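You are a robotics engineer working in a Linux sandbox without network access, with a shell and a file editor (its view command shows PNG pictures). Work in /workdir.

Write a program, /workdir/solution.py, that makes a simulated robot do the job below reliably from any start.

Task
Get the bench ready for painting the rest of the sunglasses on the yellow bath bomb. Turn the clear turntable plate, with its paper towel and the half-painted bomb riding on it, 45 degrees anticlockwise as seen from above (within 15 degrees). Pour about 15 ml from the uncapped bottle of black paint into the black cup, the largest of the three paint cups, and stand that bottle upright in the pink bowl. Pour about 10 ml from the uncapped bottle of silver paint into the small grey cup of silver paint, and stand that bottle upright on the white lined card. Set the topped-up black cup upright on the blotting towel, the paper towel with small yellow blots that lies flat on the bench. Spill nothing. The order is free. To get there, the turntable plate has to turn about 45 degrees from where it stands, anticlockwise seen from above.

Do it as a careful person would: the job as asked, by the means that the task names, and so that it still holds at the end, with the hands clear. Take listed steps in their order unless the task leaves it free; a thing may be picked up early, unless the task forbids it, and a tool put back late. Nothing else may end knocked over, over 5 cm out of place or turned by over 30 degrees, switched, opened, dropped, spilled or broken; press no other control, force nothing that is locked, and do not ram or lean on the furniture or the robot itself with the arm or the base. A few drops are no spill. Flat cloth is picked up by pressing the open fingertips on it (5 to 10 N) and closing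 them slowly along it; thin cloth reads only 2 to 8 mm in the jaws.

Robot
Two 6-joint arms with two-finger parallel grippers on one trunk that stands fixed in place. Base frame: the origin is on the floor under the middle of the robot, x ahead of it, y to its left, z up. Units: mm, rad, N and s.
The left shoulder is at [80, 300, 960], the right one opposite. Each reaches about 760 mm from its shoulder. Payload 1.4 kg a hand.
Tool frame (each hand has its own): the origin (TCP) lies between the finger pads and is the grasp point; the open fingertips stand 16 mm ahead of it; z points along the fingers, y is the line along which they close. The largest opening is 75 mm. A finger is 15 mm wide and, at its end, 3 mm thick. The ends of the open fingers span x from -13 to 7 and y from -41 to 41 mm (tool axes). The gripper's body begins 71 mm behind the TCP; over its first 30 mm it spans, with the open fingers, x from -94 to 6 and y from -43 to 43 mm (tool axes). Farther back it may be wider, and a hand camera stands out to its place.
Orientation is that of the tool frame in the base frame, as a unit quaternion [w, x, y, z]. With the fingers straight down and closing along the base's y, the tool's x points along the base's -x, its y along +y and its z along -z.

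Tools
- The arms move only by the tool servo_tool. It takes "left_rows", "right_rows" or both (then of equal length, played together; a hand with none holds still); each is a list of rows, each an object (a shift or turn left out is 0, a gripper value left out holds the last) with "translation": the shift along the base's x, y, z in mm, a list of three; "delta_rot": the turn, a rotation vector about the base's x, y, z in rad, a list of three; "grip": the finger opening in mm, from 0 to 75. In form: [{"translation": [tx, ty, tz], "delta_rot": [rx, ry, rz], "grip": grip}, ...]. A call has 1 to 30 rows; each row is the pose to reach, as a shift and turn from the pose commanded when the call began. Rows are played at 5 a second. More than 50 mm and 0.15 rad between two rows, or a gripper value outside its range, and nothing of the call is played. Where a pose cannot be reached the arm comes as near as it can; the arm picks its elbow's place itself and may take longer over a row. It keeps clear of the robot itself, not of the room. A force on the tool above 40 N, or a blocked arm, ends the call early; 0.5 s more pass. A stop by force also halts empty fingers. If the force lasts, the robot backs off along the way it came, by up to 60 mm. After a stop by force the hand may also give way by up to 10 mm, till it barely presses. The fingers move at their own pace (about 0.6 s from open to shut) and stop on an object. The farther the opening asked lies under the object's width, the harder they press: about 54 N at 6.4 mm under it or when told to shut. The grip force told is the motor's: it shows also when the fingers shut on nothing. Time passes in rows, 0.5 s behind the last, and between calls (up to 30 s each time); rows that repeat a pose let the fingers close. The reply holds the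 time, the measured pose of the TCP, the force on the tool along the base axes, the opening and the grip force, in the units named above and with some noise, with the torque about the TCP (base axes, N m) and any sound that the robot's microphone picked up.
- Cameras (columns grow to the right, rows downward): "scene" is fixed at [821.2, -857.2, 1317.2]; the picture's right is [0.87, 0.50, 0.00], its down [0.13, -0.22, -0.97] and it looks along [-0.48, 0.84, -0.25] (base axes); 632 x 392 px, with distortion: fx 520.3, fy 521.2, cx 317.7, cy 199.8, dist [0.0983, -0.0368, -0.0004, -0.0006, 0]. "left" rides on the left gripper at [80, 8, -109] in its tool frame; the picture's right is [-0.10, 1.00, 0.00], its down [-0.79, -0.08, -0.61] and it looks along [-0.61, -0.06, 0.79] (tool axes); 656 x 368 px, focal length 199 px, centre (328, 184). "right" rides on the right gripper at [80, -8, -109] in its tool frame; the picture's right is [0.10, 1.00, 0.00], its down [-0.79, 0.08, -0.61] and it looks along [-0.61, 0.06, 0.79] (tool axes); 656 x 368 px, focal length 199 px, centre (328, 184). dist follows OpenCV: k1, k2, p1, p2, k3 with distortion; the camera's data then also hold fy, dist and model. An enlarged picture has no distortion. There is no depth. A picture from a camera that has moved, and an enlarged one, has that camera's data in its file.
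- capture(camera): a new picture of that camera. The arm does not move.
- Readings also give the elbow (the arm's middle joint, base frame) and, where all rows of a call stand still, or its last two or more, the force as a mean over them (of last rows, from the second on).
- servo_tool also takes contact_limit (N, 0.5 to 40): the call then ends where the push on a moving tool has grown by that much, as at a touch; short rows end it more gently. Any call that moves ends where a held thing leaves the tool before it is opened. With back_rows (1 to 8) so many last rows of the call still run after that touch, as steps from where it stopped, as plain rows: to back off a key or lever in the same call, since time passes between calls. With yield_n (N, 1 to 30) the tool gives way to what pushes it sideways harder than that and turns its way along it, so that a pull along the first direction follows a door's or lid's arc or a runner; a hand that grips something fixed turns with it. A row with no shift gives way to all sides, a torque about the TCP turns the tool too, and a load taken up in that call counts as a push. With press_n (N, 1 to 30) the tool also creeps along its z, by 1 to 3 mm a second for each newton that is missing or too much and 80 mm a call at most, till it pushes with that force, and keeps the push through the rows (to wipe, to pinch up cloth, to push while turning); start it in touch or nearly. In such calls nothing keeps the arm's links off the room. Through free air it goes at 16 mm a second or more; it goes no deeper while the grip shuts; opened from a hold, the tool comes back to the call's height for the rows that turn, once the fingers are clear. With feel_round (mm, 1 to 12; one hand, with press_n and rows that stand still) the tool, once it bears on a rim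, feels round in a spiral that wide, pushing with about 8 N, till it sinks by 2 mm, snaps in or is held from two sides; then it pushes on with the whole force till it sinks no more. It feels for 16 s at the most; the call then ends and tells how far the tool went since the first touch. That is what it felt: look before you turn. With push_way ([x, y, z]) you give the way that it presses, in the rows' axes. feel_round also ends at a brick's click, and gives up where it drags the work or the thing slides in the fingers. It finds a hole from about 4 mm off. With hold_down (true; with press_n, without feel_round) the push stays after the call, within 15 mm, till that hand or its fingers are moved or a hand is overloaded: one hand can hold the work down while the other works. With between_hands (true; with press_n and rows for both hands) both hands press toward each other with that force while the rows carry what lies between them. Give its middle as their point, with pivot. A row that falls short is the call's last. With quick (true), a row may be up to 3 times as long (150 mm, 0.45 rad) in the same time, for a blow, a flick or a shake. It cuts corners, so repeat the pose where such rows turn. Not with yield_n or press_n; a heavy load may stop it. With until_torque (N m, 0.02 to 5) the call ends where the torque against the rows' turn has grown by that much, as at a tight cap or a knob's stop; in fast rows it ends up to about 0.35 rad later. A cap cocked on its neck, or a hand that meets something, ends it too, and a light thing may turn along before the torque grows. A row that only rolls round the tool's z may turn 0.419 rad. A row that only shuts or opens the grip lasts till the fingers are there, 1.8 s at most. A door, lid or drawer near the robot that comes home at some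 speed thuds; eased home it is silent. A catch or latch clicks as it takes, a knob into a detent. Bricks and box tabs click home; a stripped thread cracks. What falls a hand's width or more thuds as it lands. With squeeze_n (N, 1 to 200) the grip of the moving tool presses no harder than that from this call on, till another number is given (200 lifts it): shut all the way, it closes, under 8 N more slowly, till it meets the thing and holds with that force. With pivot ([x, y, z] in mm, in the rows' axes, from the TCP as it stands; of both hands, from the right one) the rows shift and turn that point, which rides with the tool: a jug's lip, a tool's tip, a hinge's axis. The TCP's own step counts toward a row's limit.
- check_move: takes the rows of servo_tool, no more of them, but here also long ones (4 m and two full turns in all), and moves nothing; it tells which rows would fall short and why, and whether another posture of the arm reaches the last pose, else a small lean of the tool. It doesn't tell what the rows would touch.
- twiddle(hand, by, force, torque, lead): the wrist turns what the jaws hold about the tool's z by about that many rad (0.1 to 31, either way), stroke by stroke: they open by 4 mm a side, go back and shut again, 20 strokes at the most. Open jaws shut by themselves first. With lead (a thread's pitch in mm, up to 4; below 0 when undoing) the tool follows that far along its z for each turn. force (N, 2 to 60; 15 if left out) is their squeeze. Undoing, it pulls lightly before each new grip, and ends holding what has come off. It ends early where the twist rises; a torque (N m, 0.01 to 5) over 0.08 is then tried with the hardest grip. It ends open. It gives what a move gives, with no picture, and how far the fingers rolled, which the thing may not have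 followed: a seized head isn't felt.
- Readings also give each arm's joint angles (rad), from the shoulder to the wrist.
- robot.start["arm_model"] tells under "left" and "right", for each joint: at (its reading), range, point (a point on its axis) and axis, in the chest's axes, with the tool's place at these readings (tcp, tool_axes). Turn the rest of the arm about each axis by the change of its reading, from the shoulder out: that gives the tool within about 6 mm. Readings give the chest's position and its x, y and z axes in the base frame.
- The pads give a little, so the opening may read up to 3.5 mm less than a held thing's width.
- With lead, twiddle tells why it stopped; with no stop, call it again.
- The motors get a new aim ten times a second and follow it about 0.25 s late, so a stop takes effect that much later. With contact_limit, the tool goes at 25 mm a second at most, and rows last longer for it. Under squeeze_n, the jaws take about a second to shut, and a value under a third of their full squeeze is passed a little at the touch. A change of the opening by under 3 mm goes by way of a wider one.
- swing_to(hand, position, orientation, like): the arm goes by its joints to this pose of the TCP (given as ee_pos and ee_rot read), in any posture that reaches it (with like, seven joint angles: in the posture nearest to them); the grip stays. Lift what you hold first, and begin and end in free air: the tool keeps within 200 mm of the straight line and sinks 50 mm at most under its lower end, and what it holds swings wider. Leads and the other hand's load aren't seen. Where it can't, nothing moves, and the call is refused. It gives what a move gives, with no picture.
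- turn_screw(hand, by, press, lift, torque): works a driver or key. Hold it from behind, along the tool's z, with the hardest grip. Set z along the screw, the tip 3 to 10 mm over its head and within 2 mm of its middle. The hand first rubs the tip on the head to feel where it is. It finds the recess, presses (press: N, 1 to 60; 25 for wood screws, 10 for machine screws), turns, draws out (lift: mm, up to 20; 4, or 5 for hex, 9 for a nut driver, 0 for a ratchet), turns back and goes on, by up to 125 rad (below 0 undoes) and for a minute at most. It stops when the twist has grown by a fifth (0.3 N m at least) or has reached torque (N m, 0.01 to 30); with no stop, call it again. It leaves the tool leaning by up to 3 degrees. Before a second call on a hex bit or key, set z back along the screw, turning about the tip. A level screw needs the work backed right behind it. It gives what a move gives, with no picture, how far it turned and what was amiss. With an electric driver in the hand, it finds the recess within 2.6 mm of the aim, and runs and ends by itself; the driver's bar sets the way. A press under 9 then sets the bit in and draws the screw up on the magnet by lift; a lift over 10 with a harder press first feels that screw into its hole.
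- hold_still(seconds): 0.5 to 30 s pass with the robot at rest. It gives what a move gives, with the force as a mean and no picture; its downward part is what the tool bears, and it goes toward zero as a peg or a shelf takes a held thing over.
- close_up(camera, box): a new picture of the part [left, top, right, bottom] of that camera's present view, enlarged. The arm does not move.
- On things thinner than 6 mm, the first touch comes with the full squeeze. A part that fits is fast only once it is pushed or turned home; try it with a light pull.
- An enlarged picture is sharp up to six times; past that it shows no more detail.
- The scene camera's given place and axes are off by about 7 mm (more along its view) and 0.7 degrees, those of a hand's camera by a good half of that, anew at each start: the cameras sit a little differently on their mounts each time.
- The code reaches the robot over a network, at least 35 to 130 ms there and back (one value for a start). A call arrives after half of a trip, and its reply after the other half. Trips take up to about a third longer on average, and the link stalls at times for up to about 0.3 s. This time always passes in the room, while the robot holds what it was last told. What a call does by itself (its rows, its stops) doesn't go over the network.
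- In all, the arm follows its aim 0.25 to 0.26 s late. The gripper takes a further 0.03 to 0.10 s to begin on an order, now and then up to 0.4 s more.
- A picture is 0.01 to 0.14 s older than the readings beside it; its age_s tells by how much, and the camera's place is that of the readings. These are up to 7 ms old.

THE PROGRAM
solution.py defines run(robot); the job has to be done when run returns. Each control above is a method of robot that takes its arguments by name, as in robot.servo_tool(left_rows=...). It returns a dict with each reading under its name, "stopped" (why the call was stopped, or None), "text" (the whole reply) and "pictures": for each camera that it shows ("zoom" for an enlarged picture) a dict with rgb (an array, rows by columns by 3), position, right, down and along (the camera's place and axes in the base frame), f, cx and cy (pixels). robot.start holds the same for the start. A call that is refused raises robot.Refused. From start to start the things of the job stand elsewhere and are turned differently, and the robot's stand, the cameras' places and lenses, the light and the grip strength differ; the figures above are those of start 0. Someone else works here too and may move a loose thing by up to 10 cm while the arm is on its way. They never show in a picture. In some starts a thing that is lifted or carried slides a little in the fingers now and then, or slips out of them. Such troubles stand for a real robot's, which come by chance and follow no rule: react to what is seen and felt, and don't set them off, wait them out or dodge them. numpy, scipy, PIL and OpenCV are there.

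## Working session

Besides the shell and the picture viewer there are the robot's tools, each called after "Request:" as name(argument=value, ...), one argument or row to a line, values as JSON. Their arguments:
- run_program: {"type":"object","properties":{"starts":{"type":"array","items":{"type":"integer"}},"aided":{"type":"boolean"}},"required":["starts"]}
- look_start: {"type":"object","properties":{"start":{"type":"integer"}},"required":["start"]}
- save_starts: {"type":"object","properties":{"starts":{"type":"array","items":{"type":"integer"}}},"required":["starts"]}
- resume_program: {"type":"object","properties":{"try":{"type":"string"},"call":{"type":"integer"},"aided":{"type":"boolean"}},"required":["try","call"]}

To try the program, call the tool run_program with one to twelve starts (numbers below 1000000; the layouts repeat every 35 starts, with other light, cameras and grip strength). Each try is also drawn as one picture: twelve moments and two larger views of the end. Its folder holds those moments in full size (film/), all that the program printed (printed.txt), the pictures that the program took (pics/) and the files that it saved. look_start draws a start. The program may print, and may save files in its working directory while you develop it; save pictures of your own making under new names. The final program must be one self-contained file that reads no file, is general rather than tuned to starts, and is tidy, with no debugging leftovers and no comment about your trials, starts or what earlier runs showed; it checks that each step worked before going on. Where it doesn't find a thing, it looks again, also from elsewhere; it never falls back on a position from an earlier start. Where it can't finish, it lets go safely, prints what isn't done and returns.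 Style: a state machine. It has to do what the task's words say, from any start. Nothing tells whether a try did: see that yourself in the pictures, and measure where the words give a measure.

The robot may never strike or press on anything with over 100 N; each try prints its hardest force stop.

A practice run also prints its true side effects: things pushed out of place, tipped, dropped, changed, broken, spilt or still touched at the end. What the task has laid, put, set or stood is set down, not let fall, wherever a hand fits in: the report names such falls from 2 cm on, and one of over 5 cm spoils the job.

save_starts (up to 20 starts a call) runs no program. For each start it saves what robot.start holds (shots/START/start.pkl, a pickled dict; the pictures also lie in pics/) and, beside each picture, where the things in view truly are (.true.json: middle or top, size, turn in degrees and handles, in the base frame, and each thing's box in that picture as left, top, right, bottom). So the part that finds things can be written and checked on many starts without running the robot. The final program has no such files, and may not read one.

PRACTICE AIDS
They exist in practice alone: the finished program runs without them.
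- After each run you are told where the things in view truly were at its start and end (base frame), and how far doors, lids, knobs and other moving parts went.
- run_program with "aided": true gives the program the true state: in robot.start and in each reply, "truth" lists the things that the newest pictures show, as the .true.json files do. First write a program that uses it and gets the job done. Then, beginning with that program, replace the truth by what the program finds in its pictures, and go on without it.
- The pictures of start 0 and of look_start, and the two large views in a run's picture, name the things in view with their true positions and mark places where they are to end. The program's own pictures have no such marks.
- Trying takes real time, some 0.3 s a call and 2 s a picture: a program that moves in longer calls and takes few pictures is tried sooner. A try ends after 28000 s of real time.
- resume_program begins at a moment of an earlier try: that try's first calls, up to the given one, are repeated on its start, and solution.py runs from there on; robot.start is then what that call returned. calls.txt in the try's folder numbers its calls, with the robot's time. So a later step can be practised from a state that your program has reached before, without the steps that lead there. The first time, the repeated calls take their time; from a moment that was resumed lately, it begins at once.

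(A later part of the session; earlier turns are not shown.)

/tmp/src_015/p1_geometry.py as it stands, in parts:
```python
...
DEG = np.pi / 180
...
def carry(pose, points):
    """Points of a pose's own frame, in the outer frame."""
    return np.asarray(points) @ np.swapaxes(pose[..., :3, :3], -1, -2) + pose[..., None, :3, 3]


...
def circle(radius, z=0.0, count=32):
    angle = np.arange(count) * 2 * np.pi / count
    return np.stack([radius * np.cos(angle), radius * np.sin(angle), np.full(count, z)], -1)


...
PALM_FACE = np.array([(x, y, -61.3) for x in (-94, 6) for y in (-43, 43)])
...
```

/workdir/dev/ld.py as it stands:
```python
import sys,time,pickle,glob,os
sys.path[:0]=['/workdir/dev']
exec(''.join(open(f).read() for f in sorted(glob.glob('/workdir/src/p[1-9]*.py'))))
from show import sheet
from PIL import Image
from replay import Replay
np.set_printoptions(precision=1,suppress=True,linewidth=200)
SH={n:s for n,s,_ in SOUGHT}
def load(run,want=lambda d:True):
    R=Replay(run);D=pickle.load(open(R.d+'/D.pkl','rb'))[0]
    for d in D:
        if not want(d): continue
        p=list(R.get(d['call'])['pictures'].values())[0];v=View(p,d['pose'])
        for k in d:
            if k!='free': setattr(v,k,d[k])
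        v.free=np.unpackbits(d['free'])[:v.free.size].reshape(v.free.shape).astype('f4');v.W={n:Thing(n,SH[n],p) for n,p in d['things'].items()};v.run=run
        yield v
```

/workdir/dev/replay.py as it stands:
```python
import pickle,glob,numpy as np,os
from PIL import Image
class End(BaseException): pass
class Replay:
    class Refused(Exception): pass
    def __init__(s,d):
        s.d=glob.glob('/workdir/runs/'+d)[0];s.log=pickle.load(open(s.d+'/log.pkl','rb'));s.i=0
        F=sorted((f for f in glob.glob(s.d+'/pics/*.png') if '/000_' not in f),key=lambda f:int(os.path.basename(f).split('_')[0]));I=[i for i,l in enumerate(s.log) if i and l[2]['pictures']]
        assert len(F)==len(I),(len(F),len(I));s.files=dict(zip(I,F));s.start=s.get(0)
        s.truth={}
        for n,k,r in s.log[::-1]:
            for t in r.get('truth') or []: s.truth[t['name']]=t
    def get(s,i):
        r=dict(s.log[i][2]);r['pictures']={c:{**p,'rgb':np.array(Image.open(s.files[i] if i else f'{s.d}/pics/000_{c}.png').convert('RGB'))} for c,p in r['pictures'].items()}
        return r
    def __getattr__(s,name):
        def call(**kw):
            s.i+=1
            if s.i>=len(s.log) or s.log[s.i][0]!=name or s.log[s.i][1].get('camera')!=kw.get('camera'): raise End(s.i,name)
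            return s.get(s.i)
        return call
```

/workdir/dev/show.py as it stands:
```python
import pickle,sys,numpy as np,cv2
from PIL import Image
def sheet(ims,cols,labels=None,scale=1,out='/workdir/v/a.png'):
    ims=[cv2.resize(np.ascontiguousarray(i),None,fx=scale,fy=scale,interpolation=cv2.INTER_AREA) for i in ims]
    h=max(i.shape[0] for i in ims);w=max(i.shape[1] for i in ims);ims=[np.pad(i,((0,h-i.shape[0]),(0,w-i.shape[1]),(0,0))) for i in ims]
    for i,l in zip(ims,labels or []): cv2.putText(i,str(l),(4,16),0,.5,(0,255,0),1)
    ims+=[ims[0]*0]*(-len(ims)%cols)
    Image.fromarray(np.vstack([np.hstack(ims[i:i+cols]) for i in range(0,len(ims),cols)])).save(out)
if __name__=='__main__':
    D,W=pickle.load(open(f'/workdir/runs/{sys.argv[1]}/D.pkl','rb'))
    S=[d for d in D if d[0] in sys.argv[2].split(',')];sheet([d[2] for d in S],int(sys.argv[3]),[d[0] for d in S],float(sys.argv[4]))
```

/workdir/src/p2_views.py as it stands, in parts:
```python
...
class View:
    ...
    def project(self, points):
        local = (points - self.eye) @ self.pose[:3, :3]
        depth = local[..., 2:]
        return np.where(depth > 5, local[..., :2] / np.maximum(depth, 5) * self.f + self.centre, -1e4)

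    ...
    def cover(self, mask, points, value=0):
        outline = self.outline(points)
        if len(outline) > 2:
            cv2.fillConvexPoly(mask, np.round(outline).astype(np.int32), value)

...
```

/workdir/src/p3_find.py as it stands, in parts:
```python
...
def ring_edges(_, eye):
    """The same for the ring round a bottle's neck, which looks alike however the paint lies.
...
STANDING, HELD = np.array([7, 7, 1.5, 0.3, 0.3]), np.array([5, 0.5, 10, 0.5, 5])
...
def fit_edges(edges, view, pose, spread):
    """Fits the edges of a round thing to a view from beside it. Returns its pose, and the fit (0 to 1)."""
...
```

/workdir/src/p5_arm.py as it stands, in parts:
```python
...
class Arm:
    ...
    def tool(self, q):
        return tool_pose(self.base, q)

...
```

Request:
run_program(
  starts=[105,106,107,108,109,110,111,112,113,114,115,116],
  aided=false,
)

```text
start 105: the program ran to its end; ended at 477 s after 304 calls; force stops 0; side effects: none; picture: runs/016_start105/film.png
truly, at the start (base frame, mm): turntable plate middle [772.0, -29.0, 916.0], turned to 0.0 degrees (shut 0.0, open 360.0); black paint bottle middle [505.0, 194.0, 951.0], turned 179.0 degrees; black paint cup middle [445.0, 93.0, 918.0], turned 84.0 degrees; pink weighing bowl middle [381.0, 242.0, 926.0], turned -107.0 degrees; silver paint bottle middle [493.0, -187.0, 951.0], turned -129.0 degrees; silver paint cup middle [490.0, -26.0, 914.0], turned -169.0 degrees; batch card middle [371.0, -124.0, 901.0], turned 177.0 degrees; blotting paper towel middle [719.0, 149.0, 900.0], its own corners [[605.0, 225.0, 900.0], [605.0, 75.0, 900.0], [833.0, 74.0, 900.0], [833.0, 224.0, 900.0]], 100% lying open; lid middle [500.0, 360.0, 907.0], turned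 -90.0 degrees; lid middle [500.0, -320.0, 907.0], turned -90.0 degrees; stirring stick middle [670.0, 265.0, 901.0], turned -12.0 degrees; blue mould plunger middle [640.0, -445.0, 932.0], turned -90.0 degrees; unpainted bath bomb middle [670.0, 485.0, 935.0], turned -145.0 degrees; mint green paintbrush middle [637.0, 55.0, 904.0], turned -12.0 degrees
truly, at the end (base frame, mm): turntable plate middle [772.0, -29.0, 916.0], turned to 45.5 degrees (shut 0.0, open 360.0); black paint bottle middle [380.0, 242.0, 958.0], turned -171.0 degrees; black paint cup middle [678.0, 149.0, 919.0], turned 73.0 degrees; pink weighing bowl middle [381.0, 242.0, 926.0], turned -107.0 degrees; silver paint bottle middle [373.0, -126.0, 954.0], turned -49.0 degrees; silver paint cup middle [490.0, -26.0, 914.0], turned -169.0 degrees; batch card middle [371.0, -124.0, 901.0], turned 177.0 degrees; blotting paper towel middle [719.0, 149.0, 900.0], its own corners [[605.0, 225.0, 900.0], [605.0, 75.0, 900.0], [833.0, 74.0, 900.0], [833.0, 224.0, 900.0]], 100% lying open; lid middle [500.0, 360.0, 907.0], turned -90.0 degrees; lid middle [500.0, -320.0, 907.0], turned -90.0 degrees
truly, parts that move: turntable plate turns from 0 (shut) to 360 (open) degrees: 0 at the start, 0 to 45.6 on the way, 45.5 at the end; kitchen scale tare button slides from 0 (shut) to 2 (open) mm: -0 at the start, -0 to -0 on the way, -0 at the end
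dose 5.4 84.8; dose 10.1 85.6; dose 12.4 86.5; POUR: the silver bottle does not show where it was
dose 12.2 86.5; dose 13.0 87.5; dose 15.5 88.1; Measured: the plate has turned by 46 of 45 degrees; the silver cup has had 10.1 of 10 ml; the black cup has had 15.5 of 15 ml.
The bench is ready for painting.
clock 476.1 pics 121
real s 1557 cpu 73

start 106: the program ran to its end; ended at 616 s after 398 calls; force stops 0; side effects: none; picture: runs/016_start106/film.png
truly, at the start (base frame, mm): turntable plate middle [772.0, -429.0, 916.0], turned to 0.0 degrees (shut 0.0, open 360.0); black paint bottle middle [540.0, -204.0, 951.0], turned -141.0 degrees; black paint cup middle [472.0, -347.0, 918.0], turned 11.0 degrees; pink weighing bowl middle [354.0, -220.0, 926.0], turned 108.0 degrees; silver paint bottle middle [420.0, -564.0, 951.0], turned -135.0 degrees; silver paint cup middle [468.0, -467.0, 914.0], turned -44.0 degrees; batch card middle [399.0, -655.0, 901.0], turned 162.0 degrees; blotting paper towel middle [719.0, -251.0, 900.0], its own corners [[605.0, -175.0, 900.0], [605.0, -325.0, 900.0], [833.0, -326.0, 900.0], [833.0, -176.0, 900.0]], 100% lying open; round bath bomb middle [665.0, 315.0, 947.0], turned -90.0 degrees; finished bath bomb middle [665.0, 195.0, 935.0], turned -148.0 degrees; lid middle [500.0, -720.0, 907.0], turned -90.0 degrees; lid middle [500.0, -40.0, 907.0], turned -90.0 degrees; blue cleaning cloth middle [651.0, 491.0, 903.0], its own corners [[564.0, 578.0, 903.0], [564.0, 413.0, 904.0], [728.0, 410.0, 908.0], [729.0, 573.0, 903.0]], 100% lying open; mint green paintbrush middle [637.0, -345.0, 904.0], turned -12.0 degrees; unpainted bath bomb middle [670.0, 85.0, 935.0], turned -145.0 degrees
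truly, at the end (base frame, mm): turntable plate middle [772.0, -429.0, 916.0], turned to 40.3 degrees (shut 0.0, open 360.0); black paint bottle middle [356.0, -219.0, 958.0], turned 14.0 degrees; black paint cup middle [704.0, -252.0, 919.0], turned -20.0 degrees; pink weighing bowl middle [354.0, -220.0, 926.0], turned 108.0 degrees; silver paint bottle middle [400.0, -652.0, 954.0], turned -150.0 degrees; silver paint cup middle [468.0, -467.0, 914.0], turned -44.0 degrees; batch card middle [399.0, -655.0, 901.0], turned 162.0 degrees; blotting paper towel middle [719.0, -251.0, 900.0], its own corners [[605.0, -175.0, 900.0], [605.0, -325.0, 900.0], [833.0, -326.0, 900.0], [833.0, -176.0, 900.0]], 100% lying open; lid middle [500.0, -40.0, 907.0], turned -90.0 degrees; mint green paintbrush middle [637.0, -345.0, 904.0], turned -12.0 degrees; round bath bomb middle [665.0, 315.0, 947.0], turned -90.0 degrees
truly, parts that move: turntable plate turns from 0 (shut) to 360 (open) degrees: 0 at the start, 0 to 40.3 on the way, 40.3 at the end
dose 10.9 85.2; dose 8.2 86.6; dose 8.4 86.5; dose 9.6 86.9; POUR: the black bottle has slid in the fingers
dose 8.6 86.9; POUR: the black bottle has slid in the fingers
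dose 10.7 86.9; POUR: there is no room to pour into the black cup
dose 8.6 86.9; dose 11.6 86.7; dose 12.5 87.8; dose 15.6 88.8; Measured: the plate has turned by 40 of 45 degrees; the silver cup has had 10.9 of 10 ml; the black cup has had 15.6 of 15 ml.
The bench is ready for painting.
clock 614.2 pics 160
real s 1889 cpu 92

start 107: the program ran to its end; ended at 447 s after 293 calls; force stops 0; side effects: none; picture: runs/016_start107/film.png
truly, at the start (base frame, mm): turntable plate middle [772.0, -29.0, 916.0], turned to 0.0 degrees (shut 0.0, open 360.0); black paint bottle middle [549.0, 286.0, 951.0], turned 48.0 degrees; black paint cup middle [499.0, 50.0, 918.0], turned 88.0 degrees; pink weighing bowl middle [396.0, 184.0, 926.0], turned -20.0 degrees; silver paint bottle middle [522.0, -216.0, 951.0], turned 4.0 degrees; silver paint cup middle [410.0, 35.0, 914.0], turned -50.0 degrees; batch card middle [421.0, -123.0, 901.0], turned -86.0 degrees; blotting paper towel middle [719.0, 149.0, 900.0], its own corners [[605.0, 225.0, 900.0], [605.0, 75.0, 900.0], [833.0, 74.0, 900.0], [833.0, 224.0, 900.0]], 100% lying open; lid middle [500.0, 360.0, 907.0], turned -90.0 degrees; lid middle [500.0, -320.0, 907.0], turned -90.0 degrees; stirring stick middle [670.0, 265.0, 901.0], turned -12.0 degrees; blue mould plunger middle [640.0, -445.0, 932.0], turned -90.0 degrees; unpainted bath bomb middle [670.0, 485.0, 935.0], turned -145.0 degrees; mint green paintbrush middle [637.0, 55.0, 904.0], turned -12.0 degrees
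truly, at the end (base frame, mm): turntable plate middle [772.0, -29.0, 916.0], turned to 43.9 degrees (shut 0.0, open 360.0); black paint bottle middle [399.0, 185.0, 958.0], turned 89.0 degrees; black paint cup middle [672.0, 149.0, 919.0], turned -163.0 degrees; pink weighing bowl middle [396.0, 184.0, 926.0], turned -19.0 degrees; silver paint bottle middle [422.0, -125.0, 954.0], turned 73.0 degrees; silver paint cup middle [410.0, 35.0, 914.0], turned -50.0 degrees; batch card middle [423.0, -122.0, 901.0], turned -86.0 degrees; blotting paper towel middle [719.0, 149.0, 900.0], its own corners [[605.0, 225.0, 900.0], [605.0, 75.0, 900.0], [833.0, 74.0, 900.0], [833.0, 224.0, 900.0]], 100% lying open; lid middle [500.0, -320.0, 907.0], turned -90.0 degrees; lid middle [500.0, 360.0, 907.0], turned -90.0 degrees
truly, parts that move: turntable plate turns from 0 (shut) to 360 (open) degrees: 0 at the start, 0 to 43.9 on the way, 43.9 at the end
dose 5.8 85.1; dose 8.5 86.2; dose 10.8 86.7; dose 10.4 86.5; dose 14.6 87.9; Measured: the plate has turned by 44 of 45 degrees; the silver cup has had 10.8 of 10 ml; the black cup has had 14.6 of 15 ml.
The bench is ready for painting.
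clock 445.8 pics 116
real s 1559 cpu 70

start 108: the program ran to its end; ended at 452 s after 286 calls; force stops 0; side effects: none; picture: runs/016_start108/film.png
truly, at the start (base frame, mm): turntable plate middle [772.0, 71.0, 916.0], turned to 0.0 degrees (shut 0.0, open 360.0); black paint bottle middle [443.0, 406.0, 951.0], turned 138.0 degrees; black paint cup middle [539.0, 267.0, 918.0], turned 84.0 degrees; pink weighing bowl middle [402.0, 278.0, 926.0], turned -88.0 degrees; silver paint bottle middle [537.0, -20.0, 951.0], turned -90.0 degrees; silver paint cup middle [473.0, 79.0, 914.0], turned -49.0 degrees; batch card middle [488.0, -120.0, 901.0], turned -35.0 degrees; blotting paper towel middle [719.0, 249.0, 900.0], its own corners [[605.0, 325.0, 900.0], [605.0, 175.0, 900.0], [833.0, 174.0, 900.0], [833.0, 324.0, 900.0]], 100% lying open; lid middle [500.0, -220.0, 907.0], turned -90.0 degrees; mint green paintbrush middle [637.0, 155.0, 904.0], turned -12.0 degrees; stirring stick middle [670.0, 365.0, 901.0], turned -12.0 degrees; blue mould plunger middle [640.0, -345.0, 932.0], turned -90.0 degrees; teaspoon middle [655.0, -485.0, 907.0], turned -6.0 degrees
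truly, at the end (base frame, mm): turntable plate middle [773.0, 71.0, 916.0], turned to 47.3 degrees (shut 0.0, open 360.0); black paint bottle middle [407.0, 278.0, 958.0], turned 119.0 degrees; black paint cup middle [681.0, 240.0, 919.0], turned 153.0 degrees; pink weighing bowl middle [402.0, 278.0, 926.0], turned -88.0 degrees; silver paint bottle middle [484.0, -118.0, 954.0], turned -110.0 degrees; silver paint cup middle [473.0, 79.0, 914.0], turned -49.0 degrees; batch card middle [488.0, -120.0, 901.0], turned -35.0 degrees; blotting paper towel middle [719.0, 249.0, 900.0], its own corners [[605.0, 325.0, 900.0], [605.0, 175.0, 900.0], [833.0, 174.0, 900.0], [833.0, 324.0, 900.0]], 100% lying open; lid middle [500.0, -220.0, 907.0], turned -90.0 degrees; lid middle [500.0, 460.0, 907.0], turned -90.0 degrees; blue mould plunger middle [640.0, -345.0, 932.0], turned -90.0 degrees
truly, parts that move: turntable plate turns from 0 (shut) to 360 (open) degrees: 0 at the start, 0 to 47.3 on the way, 47.3 at the end; kitchen scale tare button slides from 0 (shut) to 2 (open) mm: -0 at the start, -0 to -0 on the way, -0 at the end
dose 9.4 85.1; dose 10.2 86.6; dose 13.4 87.8; dose 15.9 88.7; Measured: the plate has turned by 47 of 45 degrees; the silver cup has had 9.4 of 10 ml; the black cup has had 15.9 of 15 ml.
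The bench is ready for painting.
clock 450.3 pics 109
real s 1468 cpu 66

start 109: the program ran to its end; ended at 420 s after 280 calls; force stops 0; side effects: none; picture: runs/016_start109/film.png
truly, at the start (base frame, mm): turntable plate middle [772.0, 71.0, 916.0], turned to 0.0 degrees (shut 0.0, open 360.0); black paint bottle middle [531.0, 375.0, 951.0], turned 123.0 degrees; black paint cup middle [540.0, 267.0, 918.0], turned -83.0 degrees; pink weighing bowl middle [358.0, 261.0, 926.0], turned -45.0 degrees; silver paint bottle middle [523.0, -110.0, 951.0], turned 83.0 degrees; silver paint cup middle [493.0, 37.0, 914.0], turned -112.0 degrees; batch card middle [399.0, -137.0, 901.0], turned -17.0 degrees; blotting paper towel middle [719.0, 249.0, 900.0], its own corners [[605.0, 325.0, 900.0], [605.0, 175.0, 900.0], [833.0, 174.0, 900.0], [833.0, 324.0, 900.0]], 100% lying open; lid middle [500.0, -220.0, 907.0], turned -90.0 degrees; mint green paintbrush middle [637.0, 155.0, 904.0], turned -12.0 degrees; stirring stick middle [670.0, 365.0, 901.0], turned -12.0 degrees; blue mould plunger middle [640.0, -345.0, 932.0], turned -90.0 degrees
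truly, at the end (base frame, mm): turntable plate middle [772.0, 71.0, 916.0], turned to 50.0 degrees (shut 0.0, open 360.0); black paint bottle middle [360.0, 258.0, 958.0], turned 163.0 degrees; black paint cup middle [679.0, 248.0, 919.0], turned -53.0 degrees; pink weighing bowl middle [358.0, 261.0, 926.0], turned -45.0 degrees; silver paint bottle middle [400.0, -134.0, 954.0], turned 75.0 degrees; silver paint cup middle [493.0, 37.0, 914.0], turned -112.0 degrees; batch card middle [400.0, -136.0, 901.0], turned -17.0 degrees; blotting paper towel middle [719.0, 249.0, 900.0], its own corners [[605.0, 325.0, 900.0], [605.0, 175.0, 900.0], [833.0, 174.0, 901.0], [833.0, 324.0, 900.0]], 100% lying open; lid middle [500.0, -220.0, 907.0], turned -90.0 degrees; lid middle [500.0, 460.0, 907.0], turned -90.0 degrees; blue mould plunger middle [640.0, -345.0, 932.0], turned -90.0 degrees
truly, parts that move: turntable plate turns from 0 (shut) to 360 (open) degrees: 0 at the start, 0 to 50 on the way, 50 at the end; kitchen scale tare button slides from 0 (shut) to 2 (open) mm: -0 at the start, -0 to -0 on the way, -0 at the end
dose 5.5 84.9; dose 9.9 85.5; dose 11.4 86.5; dose 13.6 87.7; Measured: the plate has turned by 50 of 45 degrees; the silver cup has had 9.9 of 10 ml; the black cup has had 13.6 of 15 ml.
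The bench is ready for painting.
clock 418.2 pics 109
real s 1372 cpu 66

start 110: the program ran to its end; ended at 516 s after 318 calls; force stops 0; side effects: none; picture: runs/016_start110/film.png
truly, at the start (base frame, mm): turntable plate middle [772.0, -29.0, 916.0], turned to 0.0 degrees (shut 0.0, open 360.0); black paint bottle middle [513.0, 209.0, 951.0], turned -92.0 degrees; black paint cup middle [414.0, 57.0, 918.0], turned 110.0 degrees; pink weighing bowl middle [364.0, 197.0, 926.0], turned 41.0 degrees; silver paint bottle middle [397.0, -125.0, 951.0], turned -70.0 degrees; silver paint cup middle [512.0, -66.0, 914.0], turned -10.0 degrees; batch card middle [378.0, -286.0, 901.0], turned 170.0 degrees; blotting paper towel middle [719.0, 149.0, 900.0], its own corners [[605.0, 225.0, 900.0], [605.0, 75.0, 900.0], [833.0, 74.0, 900.0], [833.0, 224.0, 900.0]], 100% lying open; lid middle [500.0, 360.0, 907.0], turned -90.0 degrees; lid middle [500.0, -320.0, 907.0], turned -90.0 degrees; stirring stick middle [670.0, 265.0, 901.0], turned -12.0 degrees; blue mould plunger middle [640.0, -445.0, 932.0], turned -90.0 degrees; unpainted bath bomb middle [670.0, 485.0, 935.0], turned -145.0 degrees; mint green paintbrush middle [637.0, 55.0, 904.0], turned -12.0 degrees
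truly, at the end (base frame, mm): turntable plate middle [772.0, -29.0, 916.0], turned to 46.2 degrees (shut 0.0, open 360.0); black paint bottle middle [367.0, 198.0, 958.0], turned -31.0 degrees; black paint cup middle [652.0, 150.0, 919.0], turned 153.0 degrees; pink weighing bowl middle [364.0, 197.0, 926.0], turned 41.0 degrees; silver paint bottle middle [379.0, -287.0, 954.0], turned -90.0 degrees; silver paint cup middle [512.0, -66.0, 914.0], turned -10.0 degrees; batch card middle [381.0, -286.0, 901.0], turned 170.0 degrees; blotting paper towel middle [719.0, 149.0, 900.0], its own corners [[605.0, 225.0, 900.0], [605.0, 75.0, 900.0], [833.0, 74.0, 900.0], [833.0, 224.0, 900.0]], 100% lying open; lid middle [500.0, -320.0, 907.0], turned -90.0 degrees; lid middle [500.0, 360.0, 907.0], turned -90.0 degrees
truly, parts that move: turntable plate turns from 0 (shut) to 360 (open) degrees: 0 at the start, 0 to 46.2 on the way, 46.2 at the end; kitchen scale tare button slides from 0 (shut) to 2 (open) mm: -0 at the start, -0 to -0 on the way, -0 at the end
dose 5.3 84.7; dose 9.0 85.7; dose 10.6 86.6; dose 11.0 87.6; dose 13.2 88.9; dose 15.9 89.6; Measured: the plate has turned by 46 of 45 degrees; the silver cup has had 9.0 of 10 ml; the black cup has had 15.9 of 15 ml.
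The bench is ready for painting.
clock 514.6 pics 123
real s 1679 cpu 73

start 111: the program ran to its end; ended at 422 s after 276 calls; force stops 0; side effects: none; picture: runs/016_start111/film.png
truly, at the start (base frame, mm): turntable plate middle [772.0, -29.0, 916.0], turned to 0.0 degrees (shut 0.0, open 360.0); black paint bottle middle [541.0, 210.0, 951.0], turned 103.0 degrees; black paint cup middle [439.0, 82.0, 918.0], turned 127.0 degrees; pink weighing bowl middle [430.0, 223.0, 926.0], turned -64.0 degrees; silver paint bottle middle [457.0, -65.0, 951.0], turned -111.0 degrees; silver paint cup middle [520.0, -30.0, 914.0], turned -90.0 degrees; batch card middle [352.0, -164.0, 901.0], turned -156.0 degrees; blotting paper towel middle [719.0, 149.0, 900.0], its own corners [[605.0, 225.0, 900.0], [605.0, 75.0, 900.0], [833.0, 74.0, 900.0], [833.0, 224.0, 900.0]], 100% lying open; lid middle [500.0, 360.0, 907.0], turned -90.0 degrees; lid middle [500.0, -320.0, 907.0], turned -90.0 degrees; stirring stick middle [670.0, 265.0, 901.0], turned -12.0 degrees; blue mould plunger middle [640.0, -445.0, 932.0], turned -90.0 degrees; unpainted bath bomb middle [670.0, 485.0, 935.0], turned -145.0 degrees; mint green paintbrush middle [637.0, 55.0, 904.0], turned -12.0 degrees
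truly, at the end (base frame, mm): turntable plate middle [772.0, -29.0, 916.0], turned to 44.5 degrees (shut 0.0, open 360.0); black paint bottle middle [428.0, 221.0, 958.0], turned 172.0 degrees; black paint cup middle [679.0, 150.0, 919.0], turned 98.0 degrees; pink weighing bowl middle [430.0, 223.0, 926.0], turned -64.0 degrees; silver paint bottle middle [355.0, -163.0, 954.0], turned -172.0 degrees; silver paint cup middle [520.0, -30.0, 914.0], turned -90.0 degrees; batch card middle [353.0, -164.0, 901.0], turned -156.0 degrees; blotting paper towel middle [719.0, 149.0, 900.0], its own corners [[605.0, 225.0, 900.0], [605.0, 75.0, 900.0], [833.0, 74.0, 901.0], [833.0, 224.0, 900.0]], 100% lying open; lid middle [500.0, -320.0, 907.0], turned -90.0 degrees; lid middle [500.0, 360.0, 907.0], turned -90.0 degrees
truly, parts that move: turntable plate turns from 0 (shut) to 360 (open) degrees: 0 at the start, 0 to 44.5 on the way, 44.5 at the end
dose 8.6 85.2; CHOOSE: the lid does not show where it was
POUR: the lid does not show where it was
dose 12.4 86.5; dose 14.0 87.6; Measured: the plate has turned by 44 of 45 degrees; the silver cup has had 8.6 of 10 ml; the black cup has had 14.0 of 15 ml.
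The bench is ready for painting.
clock 420.9 pics 112
real s 1341 cpu 68

start 112: the program ran to its end; ended at 529 s after 335 calls; force stops 0; side effects: none; picture: runs/016_start112/film.png
truly, at the start (base frame, mm): turntable plate middle [772.0, -79.0, 916.0], turned to 0.0 degrees (shut 0.0, open 360.0); black paint bottle middle [522.0, 125.0, 951.0], turned -4.0 degrees; black paint cup middle [432.0, -41.0, 918.0], turned 48.0 degrees; pink weighing bowl middle [396.0, 207.0, 926.0], turned 98.0 degrees; silver paint bottle middle [525.0, -315.0, 951.0], turned -94.0 degrees; silver paint cup middle [545.0, -63.0, 914.0], turned -12.0 degrees; batch card middle [373.0, -243.0, 901.0], turned 51.0 degrees; blotting paper towel middle [719.0, 99.0, 900.0], its own corners [[605.0, 175.0, 900.0], [605.0, 25.0, 900.0], [833.0, 24.0, 900.0], [833.0, 174.0, 900.0]], 100% lying open; lid middle [500.0, 310.0, 907.0], turned -90.0 degrees; lid middle [500.0, -370.0, 907.0], turned -90.0 degrees; stirring stick middle [670.0, 215.0, 901.0], turned -12.0 degrees; unpainted bath bomb middle [670.0, 435.0, 935.0], turned -145.0 degrees; blue mould plunger middle [640.0, -495.0, 932.0], turned -90.0 degrees; finished bath bomb middle [665.0, 545.0, 935.0], turned -148.0 degrees
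truly, at the end (base frame, mm): turntable plate middle [772.0, -79.0, 916.0], turned to 45.9 degrees (shut 0.0, open 360.0); black paint bottle middle [399.0, 209.0, 958.0], turned 25.0 degrees; black paint cup middle [652.0, 100.0, 919.0], turned -64.0 degrees; pink weighing bowl middle [396.0, 207.0, 926.0], turned 98.0 degrees; silver paint bottle middle [373.0, -241.0, 954.0], turned -94.0 degrees; silver paint cup middle [545.0, -63.0, 914.0], turned -12.0 degrees; batch card middle [375.0, -242.0, 901.0], turned 50.0 degrees; blotting paper towel middle [719.0, 99.0, 900.0], its own corners [[605.0, 175.0, 900.0], [605.0, 25.0, 900.0], [833.0, 24.0, 901.0], [833.0, 174.0, 900.0]], 100% lying open; lid middle [500.0, 310.0, 907.0], turned -90.0 degrees; lid middle [500.0, -370.0, 907.0], turned -90.0 degrees
truly, parts that move: turntable plate turns from 0 (shut) to 360 (open) degrees: 0 at the start, 0 to 45.9 on the way, 45.9 at the end
dose 6.5 84.7; dose 7.8 85.7; dose 10.3 86.3; dose 11.7 86.5; dose 13.1 87.5; dose 12.9 87.9; dose 14.2 88.8; Measured: the plate has turned by 46 of 45 degrees; the silver cup has had 10.3 of 10 ml; the black cup has had 14.2 of 15 ml.
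The bench is ready for painting.
clock 527.4 pics 130
real s 1860 cpu 77

start 113: the program ran to its end; ended at 784 s after 488 calls; force stops 0; side effects: none; picture: runs/016_start113/film.png
truly, at the start (base frame, mm): turntable plate middle [772.0, 171.0, 916.0], turned to 0.0 degrees (shut 0.0, open 360.0); black paint bottle middle [519.0, 380.0, 951.0], turned 147.0 degrees; black paint cup middle [388.0, 226.0, 918.0], turned 57.0 degrees; pink weighing bowl middle [360.0, 453.0, 926.0], turned 139.0 degrees; silver paint bottle middle [548.0, 77.0, 951.0], turned -70.0 degrees; silver paint cup middle [486.0, 281.0, 914.0], turned 76.0 degrees; batch card middle [376.0, 47.0, 901.0], turned 60.0 degrees; blotting paper towel middle [719.0, 349.0, 900.0], its own corners [[605.0, 425.0, 900.0], [605.0, 275.0, 900.0], [833.0, 274.0, 900.0], [833.0, 424.0, 900.0]], 100% lying open; lid middle [500.0, 560.0, 907.0], turned -90.0 degrees; mint green paintbrush middle [637.0, 255.0, 904.0], turned -12.0 degrees; stirring stick middle [670.0, 465.0, 901.0], turned -12.0 degrees; lid middle [500.0, -120.0, 907.0], turned -90.0 degrees
truly, at the end (base frame, mm): turntable plate middle [772.0, 171.0, 916.0], turned to 43.5 degrees (shut 0.0, open 360.0); black paint bottle middle [358.0, 455.0, 958.0], turned 107.0 degrees; black paint cup middle [695.0, 347.0, 919.0], turned 27.0 degrees; pink weighing bowl middle [360.0, 453.0, 926.0], turned 139.0 degrees; silver paint bottle middle [379.0, 47.0, 954.0], turned -75.0 degrees; silver paint cup middle [486.0, 281.0, 914.0], turned 76.0 degrees; batch card middle [378.0, 46.0, 901.0], turned 60.0 degrees; blotting paper towel middle [719.0, 349.0, 900.0], its own corners [[605.0, 425.0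, 900.0], [605.0, 275.0, 900.0], [833.0, 274.0, 900.0], [833.0, 424.0, 900.0]], 100% lying open; lid middle [500.0, -120.0, 907.0], turned -90.0 degrees; lid middle [500.0, 560.0, 907.0], turned -90.0 degrees; blue mould plunger middle [640.0, -245.0, 932.0], turned -90.0 degrees; mint green paintbrush middle [637.0, 255.0, 904.0], turned -12.0 degrees
truly, parts that move: turntable plate turns from 0 (shut) to 360 (open) degrees: 0 at the start, 0 to 43.5 on the way, 43.5 at the end; kitchen scale tare button slides from 0 (shut) to 2 (open) mm: -0 at the start, -0 to -0 on the way, -0 at the end
POUR: the silver bottle has slid in the fingers
dose 1.0 83.7; dose 1.0 84.5; POUR: the silver bottle has slid in the fingers
dose 1.1 84.5; dose 6.3 84.1; dose 6.3 84.9; dose 7.4 85.5; dose 7.5 85.8; dose 7.5 86.7; dose 7.4 87.7; dose 7.5 88.6; dose 8.2 89.6; dose 9.1 90.3; dose 11.2 86.5; dose 12.9 87.7; dose 15.6 88.5; Measured: the plate has turned by 43 of 45 degrees; the silver cup has had 9.1 of 10 ml; the black cup has had 15.6 of 15 ml.
The bench is ready for painting.
clock 782.8 pics 194
real s 2545 cpu 103

start 114: the program ran to its end; ended at 485 s after 320 calls; force stops 0; side effects: none; picture: runs/016_start114/film.png
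truly, at the start (base frame, mm): turntable plate middle [772.0, -29.0, 916.0], turned to 0.0 degrees (shut 0.0, open 360.0); black paint bottle middle [519.0, 177.0, 951.0], turned 149.0 degrees; black paint cup middle [411.0, 69.0, 918.0], turned 59.0 degrees; pink weighing bowl middle [355.0, 259.0, 926.0], turned -143.0 degrees; silver paint bottle middle [423.0, -50.0, 951.0], turned 101.0 degrees; silver paint cup middle [539.0, -68.0, 914.0], turned -90.0 degrees; batch card middle [522.0, -194.0, 901.0], turned -65.0 degrees; blotting paper towel middle [719.0, 149.0, 900.0], its own corners [[605.0, 225.0, 900.0], [605.0, 75.0, 900.0], [833.0, 74.0, 900.0], [833.0, 224.0, 900.0]], 100% lying open; lid middle [500.0, 360.0, 907.0], turned -90.0 degrees; lid middle [500.0, -320.0, 907.0], turned -90.0 degrees; stirring stick middle [670.0, 265.0, 901.0], turned -12.0 degrees; blue mould plunger middle [640.0, -445.0, 932.0], turned -90.0 degrees; unpainted bath bomb middle [670.0, 485.0, 935.0], turned -145.0 degrees; mint green paintbrush middle [637.0, 55.0, 904.0], turned -12.0 degrees
truly, at the end (base frame, mm): turntable plate middle [774.0, -30.0, 916.0], turned to 49.0 degrees (shut 0.0, open 360.0); black paint bottle middle [357.0, 259.0, 958.0], turned -121.0 degrees; black paint cup middle [680.0, 150.0, 919.0], turned 59.0 degrees; pink weighing bowl middle [355.0, 259.0, 926.0], turned -143.0 degrees; silver paint bottle middle [525.0, -192.0, 954.0], turned 32.0 degrees; silver paint cup middle [539.0, -68.0, 914.0], turned -90.0 degrees; batch card middle [522.0, -194.0, 901.0], turned -65.0 degrees; blotting paper towel middle [719.0, 149.0, 900.0], its own corners [[605.0, 225.0, 900.0], [605.0, 75.0, 900.0], [833.0, 74.0, 901.0], [833.0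, 224.0, 900.0]], 100% lying open; lid middle [500.0, 360.0, 907.0], turned -90.0 degrees; lid middle [500.0, -320.0, 907.0], turned -90.0 degrees
truly, parts that move: turntable plate turns from 0 (shut) to 360 (open) degrees: 0 at the start, 0 to 49 on the way, 49 at the end; kitchen scale tare button slides from 0 (shut) to 2 (open) mm: -0 at the start, -0 to -0 on the way, -0 at the end
dose 5.9 85.0; dose 7.6 85.8; dose 9.7 86.4; dose 10.9 86.5; dose 13.1 87.9; dose 15.1 88.7; Measured: the plate has turned by 49 of 45 degrees; the silver cup has had 9.7 of 10 ml; the black cup has had 15.1 of 15 ml.
The bench is ready for painting.
clock 483.9 pics 123
real s 1630 cpu 75

start 115: the program ran to its end; ended at 433 s after 276 calls; force stops 0; side effects: none; picture: runs/016_start115/film.png
truly, at the start (base frame, mm): turntable plate middle [822.0, 21.0, 916.0], turned to 0.0 degrees (shut 0.0, open 360.0); black paint bottle middle [495.0, 366.0, 951.0], turned 47.0 degrees; black paint cup middle [563.0, 209.0, 918.0], turned 8.0 degrees; pink weighing bowl middle [407.0, 233.0, 926.0], turned -151.0 degrees; silver paint bottle middle [520.0, -190.0, 951.0], turned 111.0 degrees; silver paint cup middle [425.0, 25.0, 914.0], turned 101.0 degrees; batch card middle [481.0, -114.0, 901.0], turned 174.0 degrees; blotting paper towel middle [769.0, 199.0, 900.0], its own corners [[655.0, 275.0, 900.0], [655.0, 125.0, 900.0], [883.0, 124.0, 900.0], [883.0, 274.0, 900.0]], 100% lying open; lid middle [550.0, -270.0, 907.0], turned -90.0 degrees; lid middle [550.0, 410.0, 907.0], turned -90.0 degrees; stirring stick middle [720.0, 315.0, 901.0], turned -12.0 degrees; blue mould sleeve middle [750.0, -290.0, 937.0], turned -90.0 degrees
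truly, at the end (base frame, mm): turntable plate middle [822.0, 21.0, 916.0], turned to 50.4 degrees (shut 0.0, open 360.0); black paint bottle middle [411.0, 234.0, 958.0], turned 18.0 degrees; black paint cup middle [691.0, 198.0, 919.0], turned 68.0 degrees; pink weighing bowl middle [407.0, 233.0, 926.0], turned -151.0 degrees; silver paint bottle middle [482.0, -113.0, 954.0], turned 171.0 degrees; silver paint cup middle [425.0, 25.0, 914.0], turned 101.0 degrees; batch card middle [484.0, -113.0, 901.0], turned 174.0 degrees; blotting paper towel middle [769.0, 199.0, 900.0], its own corners [[655.0, 275.0, 900.0], [655.0, 125.0, 900.0], [883.0, 124.0, 900.0], [883.0, 274.0, 900.0]], 100% lying open; lid middle [550.0, -270.0, 907.0], turned -90.0 degrees; lid middle [550.0, 410.0, 907.0], turned -90.0 degrees
truly, parts that move: turntable plate turns from 0 (shut) to 360 (open) degrees: 0 at the start, 0 to 50.4 on the way, 50.4 at the end; kitchen scale tare button slides from 0 (shut) to 2 (open) mm: -0 at the start, -0 to -0 on the way, -0 at the end
dose 8.5 85.3; dose 8.8 85.4; dose 11.5 86.6; dose 14.8 87.8; Measured: the plate has turned by 50 of 45 degrees; the silver cup has had 8.8 of 10 ml; the black cup has had 14.8 of 15 ml.
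The bench is ready for painting.
clock 431.3 pics 109
real s 1437 cpu 67

start 116: the program ran to its end; ended at 469 s after 303 calls; force stops 0; side effects: none; picture: runs/016_start116/film.png
truly, at the start (base frame, mm): turntable plate middle [772.0, -29.0, 916.0], turned to 0.0 degrees (shut 0.0, open 360.0); black paint bottle middle [499.0, 185.0, 951.0], turned 38.0 degrees; black paint cup middle [456.0, 81.0, 918.0], turned 49.0 degrees; pink weighing bowl middle [350.0, 266.0, 926.0], turned -91.0 degrees; silver paint bottle middle [486.0, -107.0, 951.0], turned 147.0 degrees; silver paint cup middle [447.0, -21.0, 914.0], turned -130.0 degrees; batch card middle [382.0, -213.0, 901.0], turned 4.0 degrees; blotting paper towel middle [719.0, 149.0, 900.0], its own corners [[605.0, 225.0, 900.0], [605.0, 75.0, 900.0], [833.0, 74.0, 900.0], [833.0, 224.0, 900.0]], 100% lying open; lid middle [500.0, 360.0, 907.0], turned -90.0 degrees; lid middle [500.0, -320.0, 907.0], turned -90.0 degrees; stirring stick middle [670.0, 265.0, 901.0], turned -12.0 degrees; blue mould plunger middle [640.0, -445.0, 932.0], turned -90.0 degrees; unpainted bath bomb middle [670.0, 485.0, 935.0], turned -145.0 degrees; mint green paintbrush middle [637.0, 55.0, 904.0], turned -12.0 degrees
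truly, at the end (base frame, mm): turntable plate middle [772.0, -29.0, 916.0], turned to 48.7 degrees (shut 0.0, open 360.0); black paint bottle middle [353.0, 266.0, 958.0], turned -25.0 degrees; black paint cup middle [663.0, 149.0, 919.0], turned 49.0 degrees; pink weighing bowl middle [350.0, 266.0, 926.0], turned -91.0 degrees; silver paint bottle middle [382.0, -212.0, 954.0], turned 125.0 degrees; silver paint cup middle [447.0, -21.0, 914.0], turned -130.0 degrees; batch card middle [383.0, -213.0, 901.0], turned 4.0 degrees; blotting paper towel middle [719.0, 149.0, 900.0], its own corners [[605.0, 225.0, 900.0], [605.0, 75.0, 900.0], [833.0, 74.0, 901.0], [833.0, 224.0, 900.0]], 100% lying open; lid middle [500.0, 360.0, 907.0], turned -90.0 degrees; lid middle [500.0, -320.0, 907.0], turned -90.0 degrees
truly, parts that move: turntable plate turns from 0 (shut) to 360 (open) degrees: 0 at the start, 0 to 48.7 on the way, 48.7 at the end
dose 8.3 85.2; dose 9.8 85.8; dose 12.2 86.6; POUR: the black bottle has slid in the fingers
dose 12.4 86.6; dose 12.2 87.3; dose 14.2 88.1; Measured: the plate has turned by 48 of 45 degrees; the silver cup has had 9.8 of 10 ml; the black cup has had 14.2 of 15 ml.
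The bench is ready for painting.
clock 467.8 pics 120
real s 1585 cpu 74
```

```bash
cd /workdir; awk '/== PICK silver/{p=1} /== PLACE silver/{p=0} p' runs/016_start113/trace.txt | grep -E "==|edges held|DOSE|!!|level" | cut -c1-130; OMP_NUM_THREADS=1 python3 dev/ga.py silver 016_start113
```

```text
59 92.6 == PICK silver bottle
78 115.7   edges held [ 1.3 -0.9 -0.2 -0.4  0.1  0. ] 0.92
78 115.7 == POUR silver bottle
81 121.6   level 9.10 ml 10.54
81 121.6 DOSE silver cup 0.00 at 0.00 next 85.08
84 125.6   edges held [ 2.5  0.6 -0.3  0.1 -1.8  0. ] 0.83
96 149.3 == POUR silver bottle
99 152.8   level 9.10 ml 10.54
99 152.8 DOSE silver cup 0.00 at 85.06 next 85.91
102 156.7   edges held [ 3.2 -0.5  0.3 -0.1 -3.1 -0. ] 0.74
102 156.7 !! Moved('the silver bottle has slid in the fingers')
102 156.7 == RECOVER silver bottle
103 158.5 == POUR silver bottle
106 161.7   level 9.10 ml 10.54
106 161.7 DOSE silver cup 0.00 at 85.06 next 85.91
109 165.7   edges held [-0.8 -0.1 -0.3 -0.3 -0.5 -0. ] 0.74
120 187.6 == POUR silver bottle
123 191.0   level 9.80 ml 11.50
123 191.0 DOSE silver cup 0.96 at 83.67 next 84.52
126 194.9   edges held [ 2.   0.4 -0.2  0.2 -2.3  0. ] 0.69
137 216.6 == POUR silver bottle
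140 220.0   level 9.80 ml 11.50
140 220.0 DOSE silver cup 0.96 at 84.53 next 85.38
143 224.0   edges held [10.7  0.   0.5  0.  -9.1  0. ] 0.76
143 224.0 !! Moved('the silver bottle has slid in the fingers')
143 224.0 == RECOVER silver bottle
144 225.9 == POUR silver bottle
147 229.5   level 9.90 ml 11.64
147 229.5 DOSE silver cup 1.10 at 84.53 next 85.38
150 234.8   edges held [ 0.7 -0.7  0.1 -0.8 -0.2 -0. ] 0.78
161 256.8 == POUR silver bottle
164 261.4   level 13.40 ml 16.80
164 261.4 DOSE silver cup 6.26 at 84.07 next 84.92
167 266.6   edges held [-1.  -0.7  0.1 -0.9 -0.2 -0. ] 0.77
178 288.4 == POUR silver bottle
181 293.1   level 13.40 ml 16.80
181 293.1 DOSE silver cup 6.26 at 84.86 next 85.71
184 298.3   edges held [-1.5 -0.5 -0.5 -0.6  0.9  0. ] 0.80
196 321.9 == POUR silver bottle
199 326.6   level 14.10 ml 17.90
199 326.6 DOSE silver cup 7.36 at 85.55 next 86.40
202 331.8   edges held [-3.1 -1.1 -0.4 -0.9  1.3  0. ] 0.79
214 355.4 == POUR silver bottle
217 359.8   level 14.20 ml 18.06
217 359.8 DOSE silver cup 7.52 at 85.81 next 86.66
220 365.1   edges held [-2.7  1.  -0.3  0.3  0.1 -0. ] 0.78
232 388.9 == POUR silver bottle
235 393.5   level 14.20 ml 18.06
235 393.5 DOSE silver cup 7.52 at 86.68 next 87.53
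238 398.5   edges held [-1.8 -0.4 -0.5 -0.   0.3  0. ] 0.74
251 424.2 == POUR silver bottle
254 428.8   level 14.10 ml 17.90
254 428.8 DOSE silver cup 7.36 at 87.73 next 88.58
257 434.1   edges held [-3.5 -0.1 -0.6  0.   0.4 -0. ] 0.73
270 459.6 == POUR silver bottle
273 464.0   level 14.20 ml 18.06
273 464.0 DOSE silver cup 7.52 at 88.60 next 89.45
276 469.1   edges held [-2.8 -0.1 -0.6  0.1  0.2 -0. ] 0.74
289 494.5 == POUR silver bottle
292 499.1   level 14.60 ml 18.70
292 499.1 DOSE silver cup 8.16 at 89.59 next 90.44
295 504.0   edges held [-2.4 -0.1 -0.5  0.1  0.4 -0. ] 0.74
309 531.0 == POUR silver bottle
312 535.6   level 15.20 ml 19.68
312 535.6 DOSE silver cup 9.14 at 90.33 next 91.18
```

View /workdir/v/a.png

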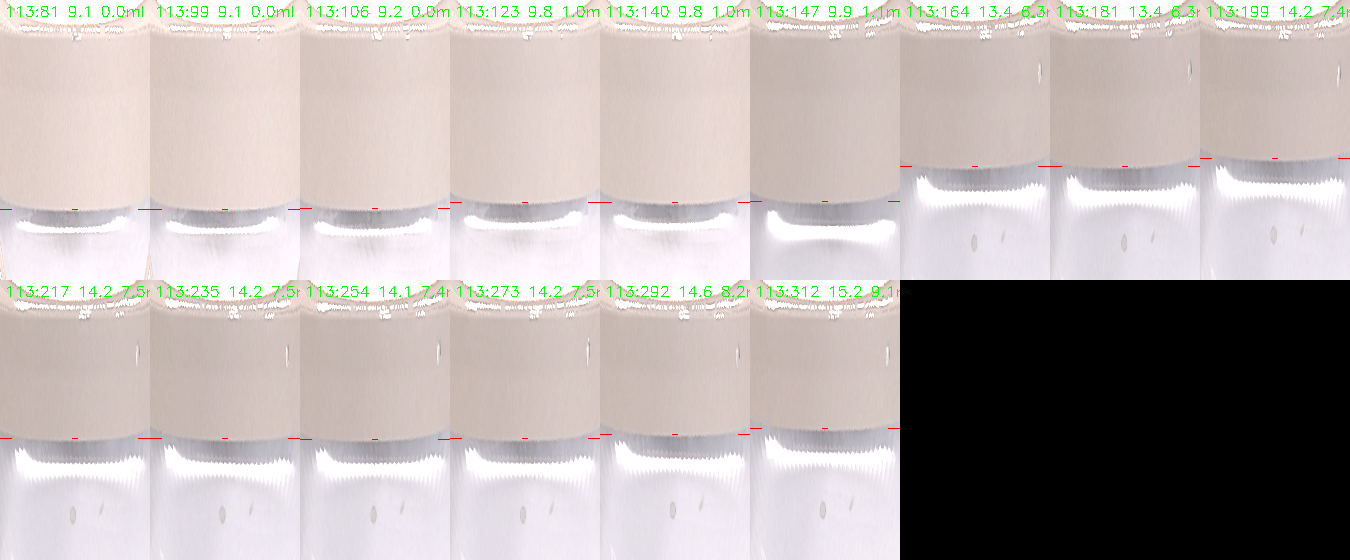

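```bash
cd /workdir; cat > dev/h6.py <<'EOF'
# h6.py run name [calls]: held close-ups with the believed ring (before the fit) drawn
exec(open('/workdir/dev/ld.py').read())
run,name=sys.argv[1:3]
T=open(f'/workdir/runs/{run}/trace.txt').read().split('\n')
calls={int(l.split()[0]):l.split('held')[1] for l in T if 'edges held' in l}
want=list(map(int,sys.argv[3:]))
ims=[];lab=[]
for v in load(run,lambda d:d['call'] in calls and d['tag']=='close' and d['load']==name+' bottle' and (not want or d['call'] in want)):
    pose=v.tool@v.hold;pts,nn=ring_edges(None,(np.linalg.inv(pose)@v.pose)[:3,3])
    v.free[:]=1;v.cover(v.free,carry(v.pose@np.linalg.inv(v.mount),PALM_FACE))
    p2,fit=fit_edges((pts,nn),v,pose,HELD)
    im=v.rgb.copy()
    for P,c in ((pose,(255,0,0)),(p2,(0,200,0))):
        for p in v.project(carry(P,pts[::2])): cv2.circle(im,tuple(map(int,p)),1,c,-1)
    ims.append(im);lab.append('%d %.2f pitch %.1f'%(v.call,fit,np.arctan2(v.hold[2,2],v.hold[0,2])/DEG))
sheet(ims,3,lab,0.7)
EOF
OMP_NUM_THREADS=1 python3 dev/h6.py 016_start113 silver 78 102 126 143 150 184 220 257 295
```

```text
(no output)
```

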